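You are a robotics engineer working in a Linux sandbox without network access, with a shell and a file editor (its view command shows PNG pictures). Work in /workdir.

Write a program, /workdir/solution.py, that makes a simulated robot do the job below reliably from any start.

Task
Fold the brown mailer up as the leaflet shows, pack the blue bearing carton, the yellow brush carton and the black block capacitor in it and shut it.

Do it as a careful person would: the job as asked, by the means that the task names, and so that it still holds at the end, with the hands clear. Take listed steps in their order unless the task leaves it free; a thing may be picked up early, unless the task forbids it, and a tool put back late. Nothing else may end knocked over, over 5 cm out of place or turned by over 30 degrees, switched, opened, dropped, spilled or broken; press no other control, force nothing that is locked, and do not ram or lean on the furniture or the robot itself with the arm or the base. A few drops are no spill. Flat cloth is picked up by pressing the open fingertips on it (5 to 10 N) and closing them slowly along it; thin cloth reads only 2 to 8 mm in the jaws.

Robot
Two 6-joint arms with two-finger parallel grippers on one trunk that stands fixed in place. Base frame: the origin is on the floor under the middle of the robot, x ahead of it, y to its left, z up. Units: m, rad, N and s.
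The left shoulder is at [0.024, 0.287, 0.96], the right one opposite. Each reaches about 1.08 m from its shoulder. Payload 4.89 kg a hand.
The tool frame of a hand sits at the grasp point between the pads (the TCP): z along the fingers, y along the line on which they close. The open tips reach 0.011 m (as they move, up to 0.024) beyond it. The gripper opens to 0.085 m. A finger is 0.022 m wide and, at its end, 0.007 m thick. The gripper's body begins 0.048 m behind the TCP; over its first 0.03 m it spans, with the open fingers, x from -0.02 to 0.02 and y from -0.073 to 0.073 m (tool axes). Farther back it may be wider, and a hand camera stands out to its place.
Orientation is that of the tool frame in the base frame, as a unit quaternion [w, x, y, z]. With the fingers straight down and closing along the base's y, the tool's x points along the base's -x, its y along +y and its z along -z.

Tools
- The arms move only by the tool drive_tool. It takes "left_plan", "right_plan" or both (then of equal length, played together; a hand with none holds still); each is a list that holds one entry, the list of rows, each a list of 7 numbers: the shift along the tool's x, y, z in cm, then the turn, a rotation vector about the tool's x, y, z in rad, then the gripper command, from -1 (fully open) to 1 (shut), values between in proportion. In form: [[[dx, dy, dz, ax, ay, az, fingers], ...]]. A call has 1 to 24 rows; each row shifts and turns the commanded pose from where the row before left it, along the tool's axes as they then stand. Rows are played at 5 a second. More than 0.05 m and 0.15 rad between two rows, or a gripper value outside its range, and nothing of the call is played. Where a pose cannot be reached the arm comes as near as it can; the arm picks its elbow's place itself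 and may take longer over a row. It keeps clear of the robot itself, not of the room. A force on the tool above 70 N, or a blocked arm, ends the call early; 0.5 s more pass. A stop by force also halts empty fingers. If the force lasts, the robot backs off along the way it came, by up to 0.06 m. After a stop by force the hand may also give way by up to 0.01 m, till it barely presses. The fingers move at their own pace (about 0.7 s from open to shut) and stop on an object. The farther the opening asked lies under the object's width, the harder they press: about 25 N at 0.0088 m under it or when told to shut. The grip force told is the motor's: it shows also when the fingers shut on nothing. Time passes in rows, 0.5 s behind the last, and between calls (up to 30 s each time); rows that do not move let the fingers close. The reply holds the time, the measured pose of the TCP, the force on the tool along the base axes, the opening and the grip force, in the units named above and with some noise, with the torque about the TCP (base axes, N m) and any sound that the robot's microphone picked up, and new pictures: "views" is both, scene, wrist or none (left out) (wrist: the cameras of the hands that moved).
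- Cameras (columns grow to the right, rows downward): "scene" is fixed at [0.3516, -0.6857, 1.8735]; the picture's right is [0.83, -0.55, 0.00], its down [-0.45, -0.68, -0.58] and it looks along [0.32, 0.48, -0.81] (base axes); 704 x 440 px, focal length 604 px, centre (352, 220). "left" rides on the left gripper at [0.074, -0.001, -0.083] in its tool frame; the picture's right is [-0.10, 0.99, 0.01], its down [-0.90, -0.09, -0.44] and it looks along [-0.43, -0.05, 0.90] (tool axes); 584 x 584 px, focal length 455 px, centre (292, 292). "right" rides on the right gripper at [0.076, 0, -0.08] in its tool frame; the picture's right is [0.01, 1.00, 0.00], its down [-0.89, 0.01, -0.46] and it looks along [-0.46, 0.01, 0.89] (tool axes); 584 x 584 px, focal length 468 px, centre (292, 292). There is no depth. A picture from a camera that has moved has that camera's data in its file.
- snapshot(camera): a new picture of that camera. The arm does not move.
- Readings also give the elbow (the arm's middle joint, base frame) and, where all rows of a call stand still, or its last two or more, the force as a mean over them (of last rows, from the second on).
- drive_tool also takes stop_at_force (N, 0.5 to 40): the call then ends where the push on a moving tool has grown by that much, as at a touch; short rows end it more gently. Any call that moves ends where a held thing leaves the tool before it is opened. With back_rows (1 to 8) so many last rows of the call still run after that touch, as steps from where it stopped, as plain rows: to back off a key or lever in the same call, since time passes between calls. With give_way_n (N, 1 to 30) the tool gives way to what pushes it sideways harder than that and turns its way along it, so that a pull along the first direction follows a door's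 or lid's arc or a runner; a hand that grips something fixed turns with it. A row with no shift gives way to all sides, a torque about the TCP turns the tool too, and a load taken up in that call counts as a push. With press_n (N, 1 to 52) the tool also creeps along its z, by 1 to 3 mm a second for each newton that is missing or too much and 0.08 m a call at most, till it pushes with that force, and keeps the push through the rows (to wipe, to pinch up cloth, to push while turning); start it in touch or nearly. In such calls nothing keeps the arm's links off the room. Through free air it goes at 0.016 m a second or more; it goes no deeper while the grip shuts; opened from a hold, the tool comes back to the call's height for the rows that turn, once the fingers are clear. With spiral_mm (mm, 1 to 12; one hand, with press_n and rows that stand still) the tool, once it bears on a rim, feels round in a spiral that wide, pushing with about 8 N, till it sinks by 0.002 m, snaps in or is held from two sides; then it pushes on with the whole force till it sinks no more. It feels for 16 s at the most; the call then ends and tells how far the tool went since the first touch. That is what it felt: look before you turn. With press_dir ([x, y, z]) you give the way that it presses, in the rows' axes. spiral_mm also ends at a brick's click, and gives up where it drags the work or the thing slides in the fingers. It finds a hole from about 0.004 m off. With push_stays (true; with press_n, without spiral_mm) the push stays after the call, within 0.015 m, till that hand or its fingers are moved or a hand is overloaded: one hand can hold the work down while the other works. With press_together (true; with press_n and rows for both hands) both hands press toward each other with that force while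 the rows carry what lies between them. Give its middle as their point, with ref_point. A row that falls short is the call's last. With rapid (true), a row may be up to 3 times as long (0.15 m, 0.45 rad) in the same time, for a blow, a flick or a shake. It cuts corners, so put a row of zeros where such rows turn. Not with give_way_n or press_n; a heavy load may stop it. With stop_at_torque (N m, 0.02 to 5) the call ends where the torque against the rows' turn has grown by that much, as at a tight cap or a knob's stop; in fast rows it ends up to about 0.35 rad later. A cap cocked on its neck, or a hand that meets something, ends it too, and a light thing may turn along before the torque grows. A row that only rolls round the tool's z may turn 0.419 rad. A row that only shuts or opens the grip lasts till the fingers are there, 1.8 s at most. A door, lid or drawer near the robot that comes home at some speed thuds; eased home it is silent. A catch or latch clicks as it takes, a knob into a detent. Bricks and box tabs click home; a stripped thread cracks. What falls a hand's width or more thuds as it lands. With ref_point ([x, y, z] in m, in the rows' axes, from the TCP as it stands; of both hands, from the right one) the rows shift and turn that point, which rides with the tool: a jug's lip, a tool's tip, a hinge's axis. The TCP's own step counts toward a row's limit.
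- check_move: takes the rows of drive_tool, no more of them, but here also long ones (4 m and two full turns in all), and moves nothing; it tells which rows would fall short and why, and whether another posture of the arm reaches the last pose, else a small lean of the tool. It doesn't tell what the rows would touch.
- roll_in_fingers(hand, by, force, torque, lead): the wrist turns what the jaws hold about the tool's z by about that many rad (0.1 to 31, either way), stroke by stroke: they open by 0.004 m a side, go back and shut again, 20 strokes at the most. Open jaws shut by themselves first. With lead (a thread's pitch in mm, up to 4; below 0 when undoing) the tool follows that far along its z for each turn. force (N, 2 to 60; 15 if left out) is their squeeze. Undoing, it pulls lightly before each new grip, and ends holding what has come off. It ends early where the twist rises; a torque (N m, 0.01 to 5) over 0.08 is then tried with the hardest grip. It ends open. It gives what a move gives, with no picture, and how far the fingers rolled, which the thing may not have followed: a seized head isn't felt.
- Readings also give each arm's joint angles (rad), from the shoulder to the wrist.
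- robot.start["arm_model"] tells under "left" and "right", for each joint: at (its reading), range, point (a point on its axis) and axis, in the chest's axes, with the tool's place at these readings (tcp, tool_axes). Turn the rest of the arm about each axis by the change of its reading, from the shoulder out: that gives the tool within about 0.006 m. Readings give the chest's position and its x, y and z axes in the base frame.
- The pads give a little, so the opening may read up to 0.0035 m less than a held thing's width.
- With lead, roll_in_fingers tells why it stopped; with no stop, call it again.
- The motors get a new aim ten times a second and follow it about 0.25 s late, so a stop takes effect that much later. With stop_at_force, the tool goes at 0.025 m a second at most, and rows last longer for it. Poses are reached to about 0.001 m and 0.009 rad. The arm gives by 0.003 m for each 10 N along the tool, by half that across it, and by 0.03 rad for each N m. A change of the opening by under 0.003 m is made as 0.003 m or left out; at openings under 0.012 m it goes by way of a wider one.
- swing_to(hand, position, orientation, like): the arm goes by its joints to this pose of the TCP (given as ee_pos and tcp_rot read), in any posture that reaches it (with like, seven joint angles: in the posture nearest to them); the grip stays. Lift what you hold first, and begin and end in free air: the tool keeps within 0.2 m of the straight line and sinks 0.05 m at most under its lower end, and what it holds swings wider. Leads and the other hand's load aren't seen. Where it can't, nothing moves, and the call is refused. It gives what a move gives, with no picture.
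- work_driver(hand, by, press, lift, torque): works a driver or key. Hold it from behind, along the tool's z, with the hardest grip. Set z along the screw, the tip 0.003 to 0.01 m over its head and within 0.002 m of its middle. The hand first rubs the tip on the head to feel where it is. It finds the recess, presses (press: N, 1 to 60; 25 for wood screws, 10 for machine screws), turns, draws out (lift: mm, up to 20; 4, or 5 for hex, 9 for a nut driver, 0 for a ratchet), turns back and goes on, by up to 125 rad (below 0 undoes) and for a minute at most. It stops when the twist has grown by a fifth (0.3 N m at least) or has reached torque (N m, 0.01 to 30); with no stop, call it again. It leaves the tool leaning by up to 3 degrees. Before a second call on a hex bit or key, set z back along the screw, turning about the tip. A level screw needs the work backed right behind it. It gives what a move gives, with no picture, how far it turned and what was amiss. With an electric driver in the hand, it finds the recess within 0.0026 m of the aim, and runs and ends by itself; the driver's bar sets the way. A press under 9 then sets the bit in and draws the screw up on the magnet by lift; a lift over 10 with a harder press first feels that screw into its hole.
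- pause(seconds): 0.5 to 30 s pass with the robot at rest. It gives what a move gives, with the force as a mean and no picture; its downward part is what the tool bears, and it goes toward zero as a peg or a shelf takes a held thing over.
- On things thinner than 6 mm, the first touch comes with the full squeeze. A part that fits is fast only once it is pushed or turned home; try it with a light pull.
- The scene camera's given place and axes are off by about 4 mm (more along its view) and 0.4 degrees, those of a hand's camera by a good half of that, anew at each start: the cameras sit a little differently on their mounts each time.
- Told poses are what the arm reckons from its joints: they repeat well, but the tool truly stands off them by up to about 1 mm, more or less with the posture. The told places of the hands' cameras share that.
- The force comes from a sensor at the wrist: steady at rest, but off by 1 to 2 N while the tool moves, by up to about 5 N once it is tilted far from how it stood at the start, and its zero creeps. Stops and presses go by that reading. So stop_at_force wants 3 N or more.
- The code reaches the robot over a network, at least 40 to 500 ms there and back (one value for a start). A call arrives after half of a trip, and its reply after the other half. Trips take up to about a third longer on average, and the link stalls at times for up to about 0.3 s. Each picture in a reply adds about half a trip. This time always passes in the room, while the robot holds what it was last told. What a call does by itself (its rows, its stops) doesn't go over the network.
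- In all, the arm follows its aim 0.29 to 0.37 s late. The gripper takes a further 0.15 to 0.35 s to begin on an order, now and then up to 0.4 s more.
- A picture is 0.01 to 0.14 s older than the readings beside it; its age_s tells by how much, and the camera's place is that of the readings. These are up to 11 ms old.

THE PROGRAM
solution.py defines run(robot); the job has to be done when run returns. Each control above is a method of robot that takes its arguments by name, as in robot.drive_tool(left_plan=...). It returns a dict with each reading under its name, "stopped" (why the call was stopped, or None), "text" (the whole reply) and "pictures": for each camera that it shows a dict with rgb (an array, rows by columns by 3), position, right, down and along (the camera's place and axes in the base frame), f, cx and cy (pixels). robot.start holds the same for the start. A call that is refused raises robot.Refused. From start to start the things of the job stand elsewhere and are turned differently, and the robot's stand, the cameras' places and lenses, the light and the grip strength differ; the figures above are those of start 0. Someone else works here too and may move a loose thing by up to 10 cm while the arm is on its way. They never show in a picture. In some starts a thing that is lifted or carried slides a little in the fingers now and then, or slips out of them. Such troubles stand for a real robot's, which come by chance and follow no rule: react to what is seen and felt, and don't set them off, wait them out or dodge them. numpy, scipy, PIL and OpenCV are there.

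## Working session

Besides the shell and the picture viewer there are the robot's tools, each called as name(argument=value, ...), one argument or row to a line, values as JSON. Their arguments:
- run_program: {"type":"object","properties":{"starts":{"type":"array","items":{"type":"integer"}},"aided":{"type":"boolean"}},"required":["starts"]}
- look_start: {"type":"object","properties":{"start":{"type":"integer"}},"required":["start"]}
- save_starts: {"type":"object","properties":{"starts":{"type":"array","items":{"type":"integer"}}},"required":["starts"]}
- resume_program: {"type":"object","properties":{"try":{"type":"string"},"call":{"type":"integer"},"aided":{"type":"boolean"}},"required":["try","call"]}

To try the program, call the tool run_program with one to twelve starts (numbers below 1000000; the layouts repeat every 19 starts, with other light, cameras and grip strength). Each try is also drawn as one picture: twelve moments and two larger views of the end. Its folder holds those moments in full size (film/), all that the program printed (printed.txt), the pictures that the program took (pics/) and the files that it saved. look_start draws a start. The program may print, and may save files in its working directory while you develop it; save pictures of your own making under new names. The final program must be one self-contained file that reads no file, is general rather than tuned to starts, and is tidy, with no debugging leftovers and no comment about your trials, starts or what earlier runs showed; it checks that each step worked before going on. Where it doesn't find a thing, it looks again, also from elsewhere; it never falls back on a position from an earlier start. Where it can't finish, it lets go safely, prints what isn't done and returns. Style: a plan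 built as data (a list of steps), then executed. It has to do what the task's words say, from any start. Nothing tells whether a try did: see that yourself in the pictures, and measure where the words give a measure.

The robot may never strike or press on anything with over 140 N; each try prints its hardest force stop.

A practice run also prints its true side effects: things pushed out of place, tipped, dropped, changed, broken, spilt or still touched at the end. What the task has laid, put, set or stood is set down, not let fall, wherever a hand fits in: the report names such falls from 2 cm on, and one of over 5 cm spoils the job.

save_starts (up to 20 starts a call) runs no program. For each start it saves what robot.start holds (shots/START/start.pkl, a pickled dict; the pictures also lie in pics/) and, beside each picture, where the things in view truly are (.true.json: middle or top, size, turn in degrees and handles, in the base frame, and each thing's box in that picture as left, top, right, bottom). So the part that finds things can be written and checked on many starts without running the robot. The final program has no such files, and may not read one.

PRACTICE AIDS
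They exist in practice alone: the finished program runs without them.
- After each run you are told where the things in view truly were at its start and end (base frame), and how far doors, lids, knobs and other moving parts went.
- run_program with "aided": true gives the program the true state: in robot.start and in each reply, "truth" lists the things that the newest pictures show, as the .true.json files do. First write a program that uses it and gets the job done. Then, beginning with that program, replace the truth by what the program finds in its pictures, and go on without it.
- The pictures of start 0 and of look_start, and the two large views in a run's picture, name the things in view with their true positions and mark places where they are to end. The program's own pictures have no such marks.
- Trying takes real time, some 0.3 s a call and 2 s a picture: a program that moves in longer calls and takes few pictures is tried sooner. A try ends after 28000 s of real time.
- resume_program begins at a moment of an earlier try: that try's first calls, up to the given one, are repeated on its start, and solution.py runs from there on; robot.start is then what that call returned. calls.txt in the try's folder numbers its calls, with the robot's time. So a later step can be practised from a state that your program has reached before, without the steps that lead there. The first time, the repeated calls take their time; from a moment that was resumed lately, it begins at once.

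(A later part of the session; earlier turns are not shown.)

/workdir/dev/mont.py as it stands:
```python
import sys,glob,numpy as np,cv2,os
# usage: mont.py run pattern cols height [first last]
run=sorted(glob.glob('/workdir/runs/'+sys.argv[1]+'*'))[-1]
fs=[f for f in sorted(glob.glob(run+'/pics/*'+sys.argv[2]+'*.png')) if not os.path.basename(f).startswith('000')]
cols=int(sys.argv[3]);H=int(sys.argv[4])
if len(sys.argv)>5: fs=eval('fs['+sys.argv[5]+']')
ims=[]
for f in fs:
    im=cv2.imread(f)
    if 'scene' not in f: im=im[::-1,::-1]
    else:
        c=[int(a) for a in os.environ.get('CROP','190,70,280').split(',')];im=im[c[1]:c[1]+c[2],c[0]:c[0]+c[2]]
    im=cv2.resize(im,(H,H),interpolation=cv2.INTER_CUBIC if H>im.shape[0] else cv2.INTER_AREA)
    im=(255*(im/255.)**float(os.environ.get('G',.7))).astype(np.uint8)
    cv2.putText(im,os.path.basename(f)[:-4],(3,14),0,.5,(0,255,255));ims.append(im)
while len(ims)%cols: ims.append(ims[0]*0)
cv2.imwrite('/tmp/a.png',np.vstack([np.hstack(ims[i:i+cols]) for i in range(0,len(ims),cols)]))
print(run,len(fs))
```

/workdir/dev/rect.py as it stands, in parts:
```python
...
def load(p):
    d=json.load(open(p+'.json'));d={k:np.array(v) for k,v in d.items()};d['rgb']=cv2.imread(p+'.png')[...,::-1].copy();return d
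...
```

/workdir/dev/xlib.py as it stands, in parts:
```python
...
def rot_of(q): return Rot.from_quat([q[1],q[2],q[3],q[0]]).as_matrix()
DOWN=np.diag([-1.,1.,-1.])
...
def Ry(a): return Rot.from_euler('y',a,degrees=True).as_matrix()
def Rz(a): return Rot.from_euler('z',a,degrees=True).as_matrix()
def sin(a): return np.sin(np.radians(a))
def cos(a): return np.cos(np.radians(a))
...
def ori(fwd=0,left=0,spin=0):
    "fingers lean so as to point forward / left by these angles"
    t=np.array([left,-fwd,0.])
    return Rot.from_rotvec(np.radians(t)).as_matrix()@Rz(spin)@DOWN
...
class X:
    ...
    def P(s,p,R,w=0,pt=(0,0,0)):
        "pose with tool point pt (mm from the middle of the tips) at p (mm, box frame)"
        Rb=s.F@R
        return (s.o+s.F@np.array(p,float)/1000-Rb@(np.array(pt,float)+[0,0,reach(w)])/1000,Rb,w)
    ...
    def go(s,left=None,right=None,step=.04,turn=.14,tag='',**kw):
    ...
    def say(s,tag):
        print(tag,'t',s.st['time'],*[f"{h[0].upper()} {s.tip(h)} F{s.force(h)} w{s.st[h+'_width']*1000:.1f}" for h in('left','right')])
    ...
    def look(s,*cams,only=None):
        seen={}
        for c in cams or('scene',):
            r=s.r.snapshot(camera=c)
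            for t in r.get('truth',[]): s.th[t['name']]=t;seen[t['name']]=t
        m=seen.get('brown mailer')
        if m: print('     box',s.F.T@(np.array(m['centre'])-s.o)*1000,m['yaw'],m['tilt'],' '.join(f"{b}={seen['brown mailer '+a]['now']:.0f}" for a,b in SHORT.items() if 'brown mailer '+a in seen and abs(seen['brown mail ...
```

resume_program(
  try="006_start0",
  call=20,
  aided=true,
)

```text
start 0: the program ran to its end; ended at 119 s after 29 calls; force stops 0; side effects: mailer left side is still touched; picture: runs/007_start0/film.png
truly, at the start (base frame, m): brown mailer middle [0.726, 0.012, 0.729], turned -86.0 degrees; blue bearing carton middle [0.72, -0.328, 0.745], turned 178.0 degrees; brown mailer inside top [0.73, 0.012, 0.731], turned -86.0 degrees; yellow brush carton middle [0.824, -0.337, 0.745], turned -48.0 degrees; black block capacitor middle [0.916, -0.324, 0.746], turned -79.0 degrees; brown mailer left front ear middle [0.643, 0.119, 0.729], turned to -0.0 degrees (shut 90.0, open 0.0); brown mailer left outer wall middle [0.717, 0.146, 0.729], turned to -0.0 degrees (shut 90.0, open 0.0); brown mailer left wall top middle [0.714, 0.184, 0.729], turned to -0.0 degrees (shut 90.0, open 0.0); brown mailer front wall middle [0.649, 0.007, 0.729], turned to -0.0 degrees (shut 90.0, open 0.0); brown mailer left inner wall middle [0.711, 0.222, 0.729], turned to -0.0 degrees (shut 90.0, open 0.0); brown mailer left back ear middle [0.793, 0.13, 0.729], turned to 0.0 degrees (shut 90.0, open 0.0); brown mailer back wall middle [0.803, 0.017, 0.729], turned to -0.0 degrees (shut 90.0, open 0.0); brown mailer right front ear middle [0.658, -0.106, 0.729], turned to -0.0 degrees (shut 90.0, open 0.0); brown mailer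 left lid wing middle [0.868, 0.134, 0.729], turned to 0.0 degrees (shut 90.0, open 0.0); order board middle [0.816, -0.325, 0.733], turned -95.0 degrees; brown mailer right inner wall middle [0.74, -0.198, 0.729], turned to -0.0 degrees (shut 90.0, open 0.0)
truly, at the end (base frame, m): brown mailer middle [0.732, 0.012, 0.729], turned -85.0 degrees; blue bearing carton middle [0.72, -0.328, 0.745], turned 178.0 degrees; brown mailer inside top [0.736, 0.012, 0.731], turned -85.0 degrees; yellow brush carton middle [0.824, -0.337, 0.745], turned -48.0 degrees; black block capacitor middle [0.916, -0.324, 0.746], turned -79.0 degrees; brown mailer left outer wall middle [0.721, 0.146, 0.729], turned to 0.0 degrees (shut 90.0, open 0.0); brown mailer left back ear middle [0.797, 0.131, 0.729], turned to 0.2 degrees (shut 90.0, open 0.0); brown mailer left wall top middle [0.718, 0.184, 0.729], turned to 0.1 degrees (shut 90.0, open 0.0); brown mailer left front ear middle [0.672, 0.12, 0.762], turned to 0.0 degrees (shut 90.0, open 0.0); brown mailer front wall middle [0.681, 0.008, 0.763], turned to 73.9 degrees (shut 90.0, open 0.0); brown mailer left inner wall middle [0.714, 0.222, 0.729], turned to 0.0 degrees (shut 90.0, open 0.0); brown mailer left lid wing middle [0.872, 0.136, 0.729], turned to 0.2 degrees (shut 90.0, open 0.0); brown mailer back wall middle [0.809, 0.018, 0.729], turned to 0.0 degrees (shut 90.0, open 0.0); brown mailer lid middle [0.884, 0.025, 0.729], turned to 0.0 degrees (shut 90.0, open 0.0); brown mailer right front ear middle [0.69, -0.104, 0.762], turned to 0.0 degrees (shut 90.0, open 0.0); brown mailer right outer wall middle [0.743, -0.121, 0.729], turned to -0.0 degrees (shut 90.0, open 0.0)
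truly, parts that move: brown mailer left front ear turns from 90 (shut) to 0 (open) degrees: -0 at the start, -0 to -0 on the way, 0 at the end; brown mailer left outer wall turns from 90 (shut) to 0 (open) degrees: -0 at the start, -0 to 0.7 on the way, 0 at the end; brown mailer left wall top turns from 90 (shut) to 0 (open) degrees: -0 at the start, -0 to 0.1 on the way, 0.1 at the end; brown mailer front wall turns from 90 (shut) to 0 (open) degrees: -0 at the start, -0 to 133.9 on the way, 73.9 at the end; brown mailer left inner wall turns from 90 (shut) to 0 (open) degrees: -0 at the start, -0 to -0 on the way, 0 at the end; brown mailer left back ear turns from 90 (shut) to 0 (open) degrees: 0 at the start, 0 to 0.2 on the way, 0.2 at the end; brown mailer back wall turns from 90 (shut) to 0 (open) degrees: -0 at the start, -0 to 3.7 on the way, 0 at the end; brown mailer right front ear turns from 90 (shut) to 0 (open) degrees: -0 at the start, -0 to -0 on the way, 0 at the end
re t 42.6 L [ 23.9 106.    4.8] F[ 0.1 -0.6  1.8] w0.0 R [-149.8   60.5   69.2] F[-1.1 -0.8  0.2] w0.0
press t 44.5 L [ 23.6 106.    3. ] F[-6.9  2.3 32.2] w0.0 R [-125.2   60.1    5.4] F[-1.8 -0.5  0.6] w0.0
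arc30 t 47.7 L [ 25.1 106.1   3. ] F[-2.8  0.1 30.4] w0.0 R [-104.3   60.6   29.5] F[-5.3 -1.  -1.4] w0.0
     box [ 1.  -0.1  2.3] -86.0 0 FW=30
off t 50.5 L [ 25.4 106.1   3. ] F[-1.6  0.1 30.3] w0.0 R [-110.    60.2   14.5] F[-4.  -1.1  0.4] w0.0
     box [ 2.  -0.1  1.3] -86.0 0 FW=17
arc60 t 54.5 L [ 25.6 105.9   3. ] F[-1.2 -0.5 30.2] w0.0 R [-80.8  60.   53.9] F[-5.1  0.3 -0.9] w0.0
     box [ 2.  -0.1  1.3] -85.0 0 FW=58
off t 57.3 L [ 25.6 105.9   3. ] F[-1.1 -0.  30. ] w0.0 R [-103.5   60.3   30.3] F[-2.  -0.7  0.2] w0.0
     box [ 2.  -0.1  1.3] -85.0 0 FW=31
arc90 t 61.4 L [ 25.6 106.    3.1] F[-0.8 -0.  29.7] w0.0 R [-46.8  60.   65. ] F[-4.9 -0.1  0.1] w0.0
     box [ 2.  -0.1  1.3] -85.0 0 FW=89
off t 65.2 L [ 25.6 106.    3.1] F[-0.9 -0.1 30.1] w0.0 R [-91.8  60.5  43.8] F[-1.3 -1.1  0.4] w0.0
     box [ 2.  -0.1  1.3] -85.0 0 FW=46
arc105 t 69.2 L [ 25.6 106.    3.1] F[-0.5  0.  29.9] w0.0 R [-29.1  60.5  62.5] F[-5.2 -0.6  0.8] w0.0
     box [ 3.  -0.2  1.3] -85.0 0 FW=104
off t 72.0 L [ 25.7 106.    3.1] F[-0.6 -0.2 29.5] w0.0 R [-85.5  60.5  49.7] F[-1.6 -1.1  0.2] w0.0
     box [ 3.  -0.2  1.3] -85.0 0 FW=55
arc120 t 75.9 L [ 25.7 106.    3.1] F[-0.3 -0.2 29.9] w0.0 R [-13.4  60.2  57.1] F[-3.2  1.1  2.8] w0.0
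     box [ 3.  -0.2  1.3] -85.0 0 FW=118
off t 78.8 L [ 25.7 106.    3.1] F[-0.8 -0.1 30.6] w0.0 R [-78.7  60.1  54.1] F[-1.5 -0.8  0.1] w0.0
     box [ 3.  -0.2  1.3] -85.0 0 FW=64
arc135 t 82.8 L [ 25.7 106.    3.1] F[-0.9 -0.  29.5] w0.0 R [ 1.2 60.2 46.4] F[-2.5 -0.4  3.6] w0.0
     box [ 3.  -0.2  1.3] -85.0 0 FW=134
off t 85.6 L [ 25.7 106.    3.1] F[-0.3  0.  30.1] w0.0 R [-70.4  60.7  58.5] F[-1.3 -1.2  0.7] w0.0
     box [ 3.  -0.2  1.3] -85.0 0 FW=74
     box [ 3.  -0.2  1.3] -85.0 0 FW=74
```

```bash
cd /workdir; cat > dev/e4.py <<'EOF'
def run(robot):
    x=X(robot,(0.732,0.012,0.7277,4.6));P=x.P
    def at(a,r=55,f=40): return P((-41.5-r*cos(a)-1.4*sin(a),40,1.4-1.4*cos(a)+r*sin(a)),ori(f,0,90),0,(0,-4.3,0))
    last=70
    for a1,t in((135,0),(135,0),(135,30),(150,0),(160,0),(170,0),(178,0),(178,10)):
        x.go(None,[at(a,62) for a in np.linspace(last-5,a1,8)]+[at(a1,62)]*2,tag=f'arc{a1}')
        if t: x.st=x.r.pause(seconds=t);x.say('held')
        x.look('right')
        x.go(None,[at(a,62) for a in np.linspace(a1,55,6)],tag='off')
        x.look('right');last=60
    x.r.pause(seconds=30)
    x.look('right','scene')
EOF
cat dev/xlib.py dev/e4.py > solution.py; tail -3 runs/007_start0/calls.txt
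```

```text
47 117.4 s pause
48 118.0 s snapshot
49 118.7 s snapshot
```

resume_program(
  try="007_start0",
  call=47,
  aided=true,
)

```text
start 0: the program ran to its end; ended at 250 s after 37 calls; force stops 0; side effects: mailer left side is still touched; picture: runs/008_start0/film.png
truly, at the start (base frame, m): brown mailer middle [0.726, 0.012, 0.729], turned -86.0 degrees; blue bearing carton middle [0.72, -0.328, 0.745], turned 178.0 degrees; brown mailer inside top [0.73, 0.012, 0.731], turned -86.0 degrees; yellow brush carton middle [0.824, -0.337, 0.745], turned -48.0 degrees; black block capacitor middle [0.916, -0.324, 0.746], turned -79.0 degrees; brown mailer left front ear middle [0.643, 0.119, 0.729], turned to -0.0 degrees (shut 90.0, open 0.0); brown mailer left outer wall middle [0.717, 0.146, 0.729], turned to -0.0 degrees (shut 90.0, open 0.0); brown mailer left wall top middle [0.714, 0.184, 0.729], turned to -0.0 degrees (shut 90.0, open 0.0); brown mailer front wall middle [0.649, 0.007, 0.729], turned to -0.0 degrees (shut 90.0, open 0.0); brown mailer left inner wall middle [0.711, 0.222, 0.729], turned to -0.0 degrees (shut 90.0, open 0.0); brown mailer left back ear middle [0.793, 0.13, 0.729], turned to 0.0 degrees (shut 90.0, open 0.0); brown mailer back wall middle [0.803, 0.017, 0.729], turned to -0.0 degrees (shut 90.0, open 0.0); brown mailer right front ear middle [0.658, -0.106, 0.729], turned to -0.0 degrees (shut 90.0, open 0.0); brown mailer left lid wing middle [0.868, 0.134, 0.729], turned to 0.0 degrees (shut 90.0, open 0.0); order board middle [0.816, -0.325, 0.733], turned -95.0 degrees; brown mailer right inner wall middle [0.74, -0.198, 0.729], turned to -0.0 degrees (shut 90.0, open 0.0)
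truly, at the end (base frame, m): brown mailer middle [0.743, 0.012, 0.729], turned -80.0 degrees; blue bearing carton middle [0.72, -0.328, 0.745], turned 178.0 degrees; brown mailer inside top [0.747, 0.013, 0.731], turned -80.0 degrees; yellow brush carton middle [0.824, -0.337, 0.745], turned -48.0 degrees; black block capacitor middle [0.916, -0.324, 0.746], turned -79.0 degrees; brown mailer left outer wall middle [0.721, 0.144, 0.729], turned to 0.0 degrees (shut 90.0, open 0.0); brown mailer left back ear middle [0.798, 0.136, 0.729], turned to 0.2 degrees (shut 90.0, open 0.0); brown mailer left wall top middle [0.714, 0.183, 0.729], turned to 0.2 degrees (shut 90.0, open 0.0); brown mailer left front ear middle [0.677, 0.11, 0.765], turned to -45.3 degrees (shut 90.0, open 0.0); brown mailer front wall middle [0.707, 0.006, 0.764], turned to 98.1 degrees (shut 90.0, open 0.0); brown mailer left inner wall middle [0.708, 0.22, 0.73], turned to 0.0 degrees (shut 90.0, open 0.0); brown mailer left lid wing middle [0.873, 0.148, 0.729], turned to 0.2 degrees (shut 90.0, open 0.0); brown mailer back wall middle [0.819, 0.025, 0.729], turned to 0.0 degrees (shut 90.0, open 0.0); brown mailer right front ear middle [0.713, -0.102, 0.765], turned to -45.3 degrees (shut 90.0, open 0.0); brown mailer lid middle [0.894, 0.038, 0.729], turned to -0.0 degrees (shut 90.0, open 0.0); brown mailer right outer wall middle [0.766, -0.12, 0.729], turned to 0.0 degrees (shut 90.0, open 0.0)
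truly, parts that move: brown mailer left front ear turns from 90 (shut) to 0 (open) degrees: -0 at the start, -78.8 to -0 on the way, -45.3 at the end; brown mailer left outer wall turns from 90 (shut) to 0 (open) degrees: -0 at the start, -0 to 0.7 on the way, 0 at the end; brown mailer left wall top turns from 90 (shut) to 0 (open) degrees: -0 at the start, -0 to 0.2 on the way, 0.2 at the end; brown mailer front wall turns from 90 (shut) to 0 (open) degrees: -0 at the start, -0 to 163.4 on the way, 98.1 at the end; brown mailer left inner wall turns from 90 (shut) to 0 (open) degrees: -0 at the start, -0 to -0 on the way, 0 at the end; brown mailer left back ear turns from 90 (shut) to 0 (open) degrees: 0 at the start, 0 to 0.2 on the way, 0.2 at the end; brown mailer back wall turns from 90 (shut) to 0 (open) degrees: -0 at the start, -0 to 0.1 on the way, 0 at the end; brown mailer right front ear turns from 90 (shut) to 0 (open) degrees: -0 at the start, -78.8 to -0 on the way, -45.3 at the end
9.8] w0.0 R [-82.1  40.1  48.6] F[-1.6 -0.6  0.4] w0.0
     box [0.  0.  1.3] -85.0 0 FW=77
arc135 t 128.0 L [ 24.2 106.    3. ] F[-0.  -0.1 29.5] w0.0 R [-3.3 39.7 42.7] F[-4.5  0.3  2.3] w0.0
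     box [0.  0.  1.3] -85.0 0 FW=135
off t 131.2 L [ 24.2 106.    3. ] F[ 0.1 -0.  29.7] w0.0 R [-81.9  39.7  47.9] F[-1.4 -0.6  0.5] w0.0
     box [0.  0.  1.3] -85.0 0 FW=79
arc135 t 135.3 L [ 24.2 106.    3. ] F[-0.2  0.  29.6] w0.0 R [-3.2 40.1 43.3] F[-3.2 -0.1  1.9] w0.0
held t 166.3 L [ 24.3 106.    3. ] F[ 0.2  0.1 30. ] w0.0 R [-3.1 40.1 43.3] F[-2.2 -0.3  2.1] w0.0
     box [0.  0.  1.3] -85.0 0 FW=134
off t 169.6 L [ 24.3 106.1   3. ] F[-0.1 -0.2 29.7] w0.0 R [-82.   39.8  48.1] F[-1.1 -1.   0.6] w0.0
     box [0.  0.  1.3] -85.0 0 FW=80
arc150 t 173.6 L [ 24.5 106.1   3.1] F[ 2.  -0.6 28.8] w0.0 R [ 4.3 39.7 36.2] F[-14.6  -3.7  13.5] w0.0
     box [ 2.  -0.2  1.3] -85.0 0 FW=145 LFE=-16 RFE=-16
off t 176.9 L [ 24.5 106.1   3. ] F[ 0.8  0.4 29.8] w0.0 R [-81.9  40.2  48.2] F[-1.6 -1.5  0.4] w0.0
     box [ 2.  -0.2  1.3] -85.0 0 FW=84 RFE=-5
arc160 t 181.0 L [ 25.  106.6   3. ] F[ 5.3  0.6 28.1] w0.0 R [ 8.7 40.2 32.7] F[-16.5  -5.7  22. ] w0.0
     box [ 7.  -0.6  1.3] -82.0 0 FW=148 LFE=-24 RFE=-24
off t 184.2 L [ 25.  106.8   3. ] F[ 4.4  0.9 29.4] w0.0 R [-81.9  39.6  48.2] F[-0.9 -0.4 -0.1] w0.0
     box [ 7.  -0.6  1.3] -82.0 0 FW=87 LFE=-10 RFE=-10
arc170 t 188.2 L [ 25.4 107.    3. ] F[ 8.5  0.6 26.7] w0.0 R [11.4 40.4 29. ] F[-20.9  -8.2  34.9] w0.0
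     box [12.  -1.   1.3] -80.0 0 FW=153 LFE=-32 RFE=-32
off t 191.4 L [ 25.4 107.    3. ] F[ 5.4  0.9 29.3] w0.0 R [-82.3  40.   48.4] F[-1.  -0.2  0.2] w0.0
     box [12.  -1.   1.3] -80.0 0 FW=90 LFE=-22 RFE=-22
arc178 t 195.4 L [ 25.3 107.    2.9] F[ 8.6  0.5 27.5] w0.0 R [12.1 41.2 21.5] F[-21.7  -7.7  37.9] w0.0
     box [12.  -1.   1.3] -80.0 0 FW=161 LFE=-63 RFE=-63
off t 198.6 L [ 25.3 107.    3. ] F[ 5.   1.3 29. ] w0.0 R [-82.3  40.   47.6] F[-1.6 -1.3  0.5] w0.0
     box [12.  -1.   1.3] -80.0 0 FW=94 LFE=-37 RFE=-37
arc178 t 202.8 L [ 25.2 107.    3. ] F[ 7.6  0.6 27.4] w0.0 R [12.8 41.1 18.3] F[-13.1  -4.   28.2] w0.0
held t 213.8 L [ 25.3 107.    3. ] F[ 7.6  0.3 27.6] w0.0 R [13.7 41.4 17. ] F[-15.6  -3.5  29.3] w0.0
     box [12.  -1.   1.3] -80.0 0 FW=163 LFE=-79 RFE=-79
off t 217.0 L [ 25.3 107.1   3. ] F[ 5.5  0.8 29. ] w0.0 R [-82.   39.6  48.1] F[-1.4 -1.   0.5] w0.0
     box [12.  -1.   1.3] -80.0 0 FW=98 LFE=-45 RFE=-45
     box [11.  -0.9  1.3] -80.0 0 FW=98 LFE=-45 RFE=-45
```

```bash
cd /workdir
cat > dev/kin.py <<'EOF'
import numpy as np,pickle,json
from scipy.spatial.transform import Rotation as Rot
AM=pickle.load(open('/workdir/shots/0/start.pkl','rb'))['arm_model']
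LAY=[]
for s in range(19):
    t=[t for t in json.load(open(f'/workdir/shots/{s}/pics/000_scene.true.json'))['things'] if t['name']=='brown mailer'][0]
    LAY.append((*t['centre'][:2],t['foot_top_z'][0],t['yaw']+90))
def arm(h,p,R):
    "returns slack (m), wrist sine, list of capsules"
    s=1 if h=='left' else -1
    S=np.array([.06,.42*s,.96]);W=p-.242*R[:,2];d=W-S
    r=np.hypot(d[0],d[1]);az=np.arctan2(d[1],d[0])+s*np.arcsin(.134/r)
    e=np.array([np.cos(az),np.sin(az),0]);n=np.array([-e[1],e[0],0])
    k=np.cross(R[:,2],n);sn=np.linalg.norm(k);k/=sn
    J5=W-.1*k;J4=J5+s*.127*n
    a,b=(J4-S)@e,J4[2]-S[2];D=np.hypot(a,b)
    ang=np.arctan2(b,a)+np.arccos(np.clip((D*D+.425**2-.392**2)/(2*D*.425),-1,1))
    E=S+.425*(np.cos(ang)*e+[0,0,np.sin(ang)])
    return .817-D,sn,[(E,J4,.042),(J4+s*.05*n,J5,.042),(J5-.05*k,W,.042),(W-.05*R[:,2],p-.11*R[:,2],.042)]
def balls(h,p,R,w):
    out=[]
    for a,b,r in arm(h,p,R)[2]:
        n=int(np.linalg.norm(b-a)/.02)+2
        out+=[(*x,r) for x in np.linspace(a,b,n)]
    rc=11+np.sqrt(57.5**2-(37-(85.4-w)/2)**2)-44
    L=[(76,0,-84,19),(50,0,-98,10),(-40,8,-80,16),(-40,-8,-80,16),(-40,0,-100,20),(0,0,-85,35)]
    for s in(-1,1):
        L+=[(0,s*(w/2+5),rc-z,11) for z in(11,22,33)]+[(0,s*(w/2+18),rc-48,16),(0,s*(w/4+35),-48,15),(0,s*(50+w/12),-66-w/8,14)]
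    out+=[(*(p+R@np.array(l[:3])/1000),l[3]/1000) for l in L]
    return np.array(out)
def gap(A,B): return (np.linalg.norm(A[:,None,:3]-B[None,:,:3],axis=2)-A[:,None,3]-B[None,:,3]).min()
if __name__=='__main__':
    from xlib import *
    print(arm('left',np.array([.9191,-.0797,.9197]),rot_of([.216,0,.976,.001]))[:2],arm('left',np.array([.7105,.0223,1.0468]),rot_of([-.196,.002,.981,0]))[:2])
    print(arm('right',np.array([.5409,-.4256,.9941]),DOWN)[2][0][0]*1000)
EOF
cd dev; python3 kin.py
cat >> xlib.py <<'EOF'
M=np.diag([1.,-1,1])
class Side:
    "worker on the right (s=1) or mirrored"
    def __init__(q,x,worker):
        q.x=x;q.m=worker=='left';q.wk=worker;q.hd='right' if q.m else 'left'
    def P(q,p,R,w=0,pt=(0,0,0)):
        return q.x.P(M@p,M@R@M,w,M@pt) if q.m else q.x.P(p,R,w,pt)
    def low(q,p,R,w=0):
        "tips' middle over p, lowest corner at p's height"
        d=10.4*abs(R[2,0])+(w/2+4.3)*abs(R[2,1])
        return q.P(np.array(p,float)+[0,0,d],R,w)
    def go(q,work=None,hold=None,**kw): return q.x.go(**{q.wk:work,q.hd:hold},**kw)
    def rel(q,h,d,w=None): return q.x.rel(h,M@d if q.m else d,w)
    def press(q,n,tag='press'):
        R=q.x.cmd[q.hd][1]
        q.go(hold=[q.rel(q.hd,(0,0,0))]*6,press_n=n,push_stays=True,press_dir=[float(a) for a in -R[2]],tag=tag)
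EOF
cat > e5.py <<'EOF'
def run(robot):
    x=X(robot,(0.726,0.012,0.7275,4));q=Side(x,'left');P=q.P
    RH=ori(10,-35,0);RW=ori(5,0,90);pt=(0,42.6,0)
    q.go(P((-120,-25,60),RW,85,pt),q.low((65,-20,60),ori(0,-40,-90)),tag='above')
    q.go(P((-120,-25,4),RW,85,pt),q.low((65,-20,5),ori(0,-40,-90)),tag='near')
    q.press(20)
    q.go([P((-118,-25,-1),RW,85,pt),P((-108,-25,-.5),RW,85,pt)],step=.004,tag='edge')
    r=149.5
    q.go([P((41.5-r*cos(a)-1.2*sin(a),-25,1.4-1.2*cos(a)+r*sin(a)),ori(5+a*.5,0,90),85,pt) for a in np.linspace(0,20,11)[1:]],tag='arc')
    x.look(q.wk)
    q.go([q.rel(q.wk,(-3,0,-18)),q.rel(q.wk,(-25,0,-25))],step=.008,tag='off')
    x.look(q.wk,'scene')
    RW=ori(45,0,90);pt=(0,-4.3,0)
    q.go([P((-135,-40,60),RW,0,pt),P((-130,-40,10),RW,0,pt)]+[P((41.5-135*cos(a)-1.4*sin(a),-40,1.4+135*sin(a)),RW,0,pt) for a in (4,10,20,30,40,45)],step=.02,tag='up')
    x.look(q.wk,'scene')
    RW=ori(45,20,70)
    q.go([P((-85,-55,60),RW,0,pt),P((-85,-55,30),RW,0,pt)],step=.015,tag='support')
    x.look(q.wk)
    RH=ori(10,0,0)
    q.go(hold=[q.rel(q.hd,(0,0,60)),q.low((5,45,60),RH,60),q.low((5,45,35),RH,60)],tag='over')
    x.look(q.wk,q.hd)
    q.go(hold=[q.low((2,45,18),RH,60),q.low((0,45,3),RH,60)],step=.005,tag='down')
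    q.press(25)
    x.look(q.wk,q.hd,'scene')
    RW=ori(24,51,0)
    def rod(a,v=-82,s=168): return P((41.5+s*cos(a)+13*sin(a),v,1.4+s*sin(a)-13*cos(a)),RW,0,(0,0,-20))
    q.go([q.rel(q.wk,(-30,-10,-10)),q.rel(q.wk,(-40,-100,60)),P((100,-180,110),RW),P((215,-130,100),RW),rod(15,-125),rod(15)],tag='under')
    x.look(q.wk,'scene')
    q.go([rod(a) for a in range(20,86,5)],tag='raise')
    x.look(q.wk,'scene')
    q.go([rod(a) for a in range(75,30,-10)],tag='back')
    x.look(q.wk,q.hd)
EOF
cd ..; cat dev/xlib.py dev/e5.py > solution.py
```

```text
(np.float64(-0.0003219651424168912), np.float64(0.9836960726322972)) (np.float64(0.00019181646296873023), np.float64(0.9922287084648594))
[  59.3 -419.8 1385. ]
```

run_program(
  starts=[0],
  aided=true,
)

```text
start 0: the program ran to its end; ended at 58 s after 31 calls; force stops 0; side effects: winder crank was changed; mailer is still touched; picture: runs/009_start0/film.png
truly, at the start (base frame, m): brown mailer middle [0.726, 0.012, 0.729], turned -86.0 degrees; blue bearing carton middle [0.72, -0.328, 0.745], turned 178.0 degrees; brown mailer inside top [0.73, 0.012, 0.731], turned -86.0 degrees; yellow brush carton middle [0.824, -0.337, 0.745], turned -48.0 degrees; black block capacitor middle [0.916, -0.324, 0.746], turned -79.0 degrees; brown mailer left front ear middle [0.643, 0.119, 0.729], turned to -0.0 degrees (shut 90.0, open 0.0); brown mailer left outer wall middle [0.717, 0.146, 0.729], turned to -0.0 degrees (shut 90.0, open 0.0); brown mailer left wall top middle [0.714, 0.184, 0.729], turned to -0.0 degrees (shut 90.0, open 0.0); brown mailer front wall middle [0.649, 0.007, 0.729], turned to -0.0 degrees (shut 90.0, open 0.0); brown mailer left inner wall middle [0.711,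 0.222, 0.729], turned to -0.0 degrees (shut 90.0, open 0.0); brown mailer left back ear middle [0.793, 0.13, 0.729], turned to 0.0 degrees (shut 90.0, open 0.0); brown mailer back wall middle [0.803, 0.017, 0.729], turned to -0.0 degrees (shut 90.0, open 0.0); brown mailer right front ear middle [0.658, -0.106, 0.729], turned to -0.0 degrees (shut 90.0, open 0.0); brown mailer left lid wing middle [0.868, 0.134, 0.729], turned to 0.0 degrees (shut 90.0, open 0.0); order board middle [0.816, -0.325, 0.733], turned -95.0 degrees; brown mailer right inner wall middle [0.74, -0.198, 0.729], turned to -0.0 degrees (shut 90.0, open 0.0)
truly, at the end (base frame, m): brown mailer middle [0.728, 0.012, 0.729], turned -86.0 degrees; blue bearing carton middle [0.72, -0.328, 0.745], turned 178.0 degrees; brown mailer inside top [0.732, 0.012, 0.731], turned -86.0 degrees; yellow brush carton middle [0.824, -0.337, 0.745], turned -48.0 degrees; black block capacitor middle [0.916, -0.324, 0.746], turned -79.0 degrees; brown mailer front wall middle [0.652, 0.007, 0.729], turned to 0.0 degrees (shut 90.0, open 0.0); brown mailer right outer wall middle [0.737, -0.122, 0.729], turned to 0.0 degrees (shut 90.0, open 0.0); brown mailer back wall middle [0.805, 0.017, 0.729], turned to -0.0 degrees (shut 90.0, open 0.0); brown mailer right front ear middle [0.661, -0.106, 0.729], turned to -0.0 degrees (shut 90.0, open 0.0); brown mailer right back ear middle [0.811, -0.096, 0.729], turned to 0.0 degrees (shut 90.0, open 0.0); brown mailer left lid wing middle [0.871, 0.133, 0.729], turned to 0.0 degrees (shut 90.0, open 0.0); brown mailer right wall top middle [0.739, -0.161, 0.729], turned to -0.0 degrees (shut 90.0, open 0.0); brown mailer lid middle [0.88, 0.022, 0.729], turned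 to 0.0 degrees (shut 90.0, open 0.0); brown mailer tuck flap middle [0.952, 0.026, 0.729], turned to -0.0 degrees (shut 90.0, open 0.0); brown mailer right inner wall middle [0.742, -0.198, 0.729], turned to -0.0 degrees (shut 90.0, open 0.0); brown mailer right lid wing middle [0.886, -0.09, 0.729], turned to 0.0 degrees (shut 90.0, open 0.0)
truly, parts that move: brown mailer left front ear turns from 90 (shut) to 0 (open) degrees: -0 at the start, -0 to -0 on the way, -0 at the end; brown mailer left outer wall turns from 90 (shut) to 0 (open) degrees: -0 at the start, -0 to -0 on the way, 0 at the end; brown mailer left wall top turns from 90 (shut) to 0 (open) degrees: -0 at the start, -0 to -0 on the way, -0 at the end; brown mailer front wall turns from 90 (shut) to 0 (open) degrees: -0 at the start, -0.3 to -0 on the way, 0 at the end; brown mailer left inner wall turns from 90 (shut) to 0 (open) degrees: -0 at the start, -0 to -0 on the way, -0 at the end; brown mailer left back ear turns from 90 (shut) to 0 (open) degrees: 0 at the start, 0 to 0.1 on the way, 0 at the end; brown mailer back wall turns from 90 (shut) to 0 (open) degrees: -0 at the start, -0 to 0.2 on the way, -0 at the end; brown mailer right front ear turns from 90 (shut) to 0 (open) degrees: -0 at the start, -0 to -0 on the way, -0 at the end
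above t 3.9 L [-77.7  25.6  63.7] F[0.1 0.7 0.6] w85.3 R [64.3 20.5 66.3] F[-0.6 -1.  -1.9] w0.0
near t 5.5 L [-77.2  25.    7.9] F[0.5 0.1 1.2] w85.3 R [64.9 20.1 11.9] F[-0.6 -0.7 -2.3] w0.0
press t 7.9 L [-77.6  25.    8.4] F[ 0.5 -0.1  1.2] w85.3 R [64.9 20.2  9.5] F[-7.5 -1.4 19.4] w0.0
edge t 10.2 L [-68.2  25.5   3.8] F[-6.9  0.3  1.8] w85.7 R [65.7 20.   9.4] F[-5.3 -1.7 19.2] w0.0
arc t 13.5 L [-58.5  25.3  62.9] F[-0.2  0.4  0.8] w85.3 R [66.7 19.8  9.6] F[-3.8 -1.7 20.4] w0.0
     box [ 1.  -0.1  2.5] -86.0 0 
off t 16.8 L [-83.2  24.7  38.1] F[ 0.4 -0.1  0.6] w85.3 R [66.7 19.8  9.6] F[-3.8 -1.6 20.2] w0.0
     box [ 1.  -0.1  2.5] -86.0 0 
up t 23.9 L [-57.7  40.5  93.7] F[0.6 0.9 2.9] w0.0 R [66.7 19.9  9.6] F[-3.9 -1.6 20.4] w0.0
     box [ 1.  -0.1  2.5] -86.0 0 
support t 28.2 L [-88.4  53.4  27.8] F[1.3 0.7 3. ] w0.0 R [66.7 19.9  9.6] F[-3.6 -1.9 20. ] w0.0
     box [ 1.  -0.1  2.5] -86.0 0 
over t 33.3 L [-87.8  53.7  27.3] F[0.9 0.3 3.2] w0.0 R [  5.2 -44.3  25.8] F[-0.6 -0.6  0.7] w60.1
     box [ 1.  -0.1  2.5] -86.0 0 
down t 37.6 L [-88.1  53.7  27.6] F[1.  0.2 2.7] w0.0 R [  1.2 -43.9   4.2] F[-0.9 -1.  20. ] w63.4
press t 40.1 L [-88.3  53.7  27.7] F[0.7 0.4 2.9] w0.0 R [  1.2 -44.3   3.9] F[-3.2 -0.4 25.1] w64.4
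     box [ 1.  -0.1  1.5] -86.0 0 
   ! ['the left forearm leant on something, up to 26 N', 'stops so far: 1', 'stopped in row 23 (left hand): the arm was blocked (forearm on something outside); the commanded pose is now the measured one']
under t 48.1 L [214.  128.9  90.5] F[ 1.  -0.1  2.7] w0.0 R [  1.6 -44.5   4.8] F[-2.8 -0.3  6.4] w60.8
     box [ 1.  -0.1  1.5] -86.0 0 
   ! ['the left forearm leant on something, up to 56 N', 'hardest press of base, trunk or arm so far: 42 N', 'stops so far: 2', 'stopped in row 3 (left hand): the arm was blocked (forearm on something outside); the commanded pose is now the measured one']
raise t 51.3 L [216.9 126.3  92.4] F[ 1.4 -0.3  2.2] w0.0 R [  1.9 -44.9   5. ] F[-1.9 -0.6  2.7] w60.5
     box [ 2.  -0.1  1.5] -86.0 0 
   ! ['the left forearm leant on something, up to 51 N', 'hardest press of base, trunk or arm so far: 42 N', 'stops so far: 3', 'stopped in row 8 (left hand): the arm was blocked; the commanded pose is now the measured one']
back t 55.8 L [178.7  67.4  97.7] F[1.3 0.2 2.5] w0.0 R [  2.4 -45.7   5.3] F[0.2 0.7 0.6] w60.5
     box [ 2.  -0.1  1.5] -86.0 0
```

View /workdir/runs/009_start0/film.png

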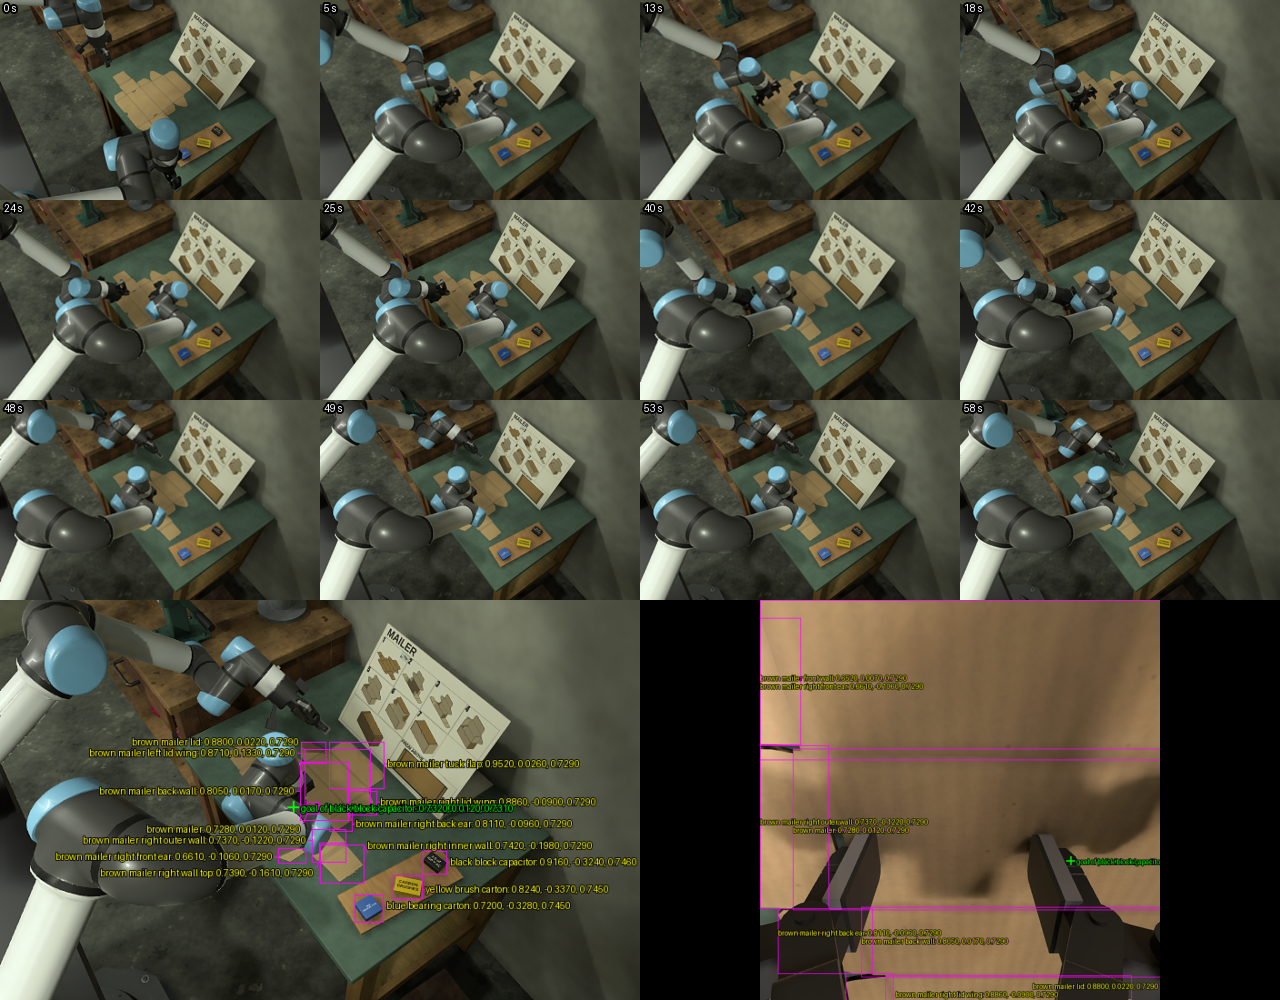

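```bash
cd /workdir
cat > dev/e6.py <<'EOF'
import json
def run(robot):
    x=X(robot);th={}
    for p,R in(([.62,.40,1.2],Rz(60)@Ry(-10)@DOWN),([.8,.1,1.1],Ry(-25)@DOWN)):
        x.go((np.array(p),R,85),(np.array([.6,-.5,1.2]),Rz(-50)@Ry(-10)@DOWN,85))
        for t in robot.snapshot(camera='left')['truth']: th[t['name']]=t
    for t in robot.snapshot(camera='right')['truth']: th[t['name']]=t
    json.dump(th,open('things.json','w'))
EOF
cat dev/xlib.py dev/e6.py > solution.py
```

```text
(no output)
```

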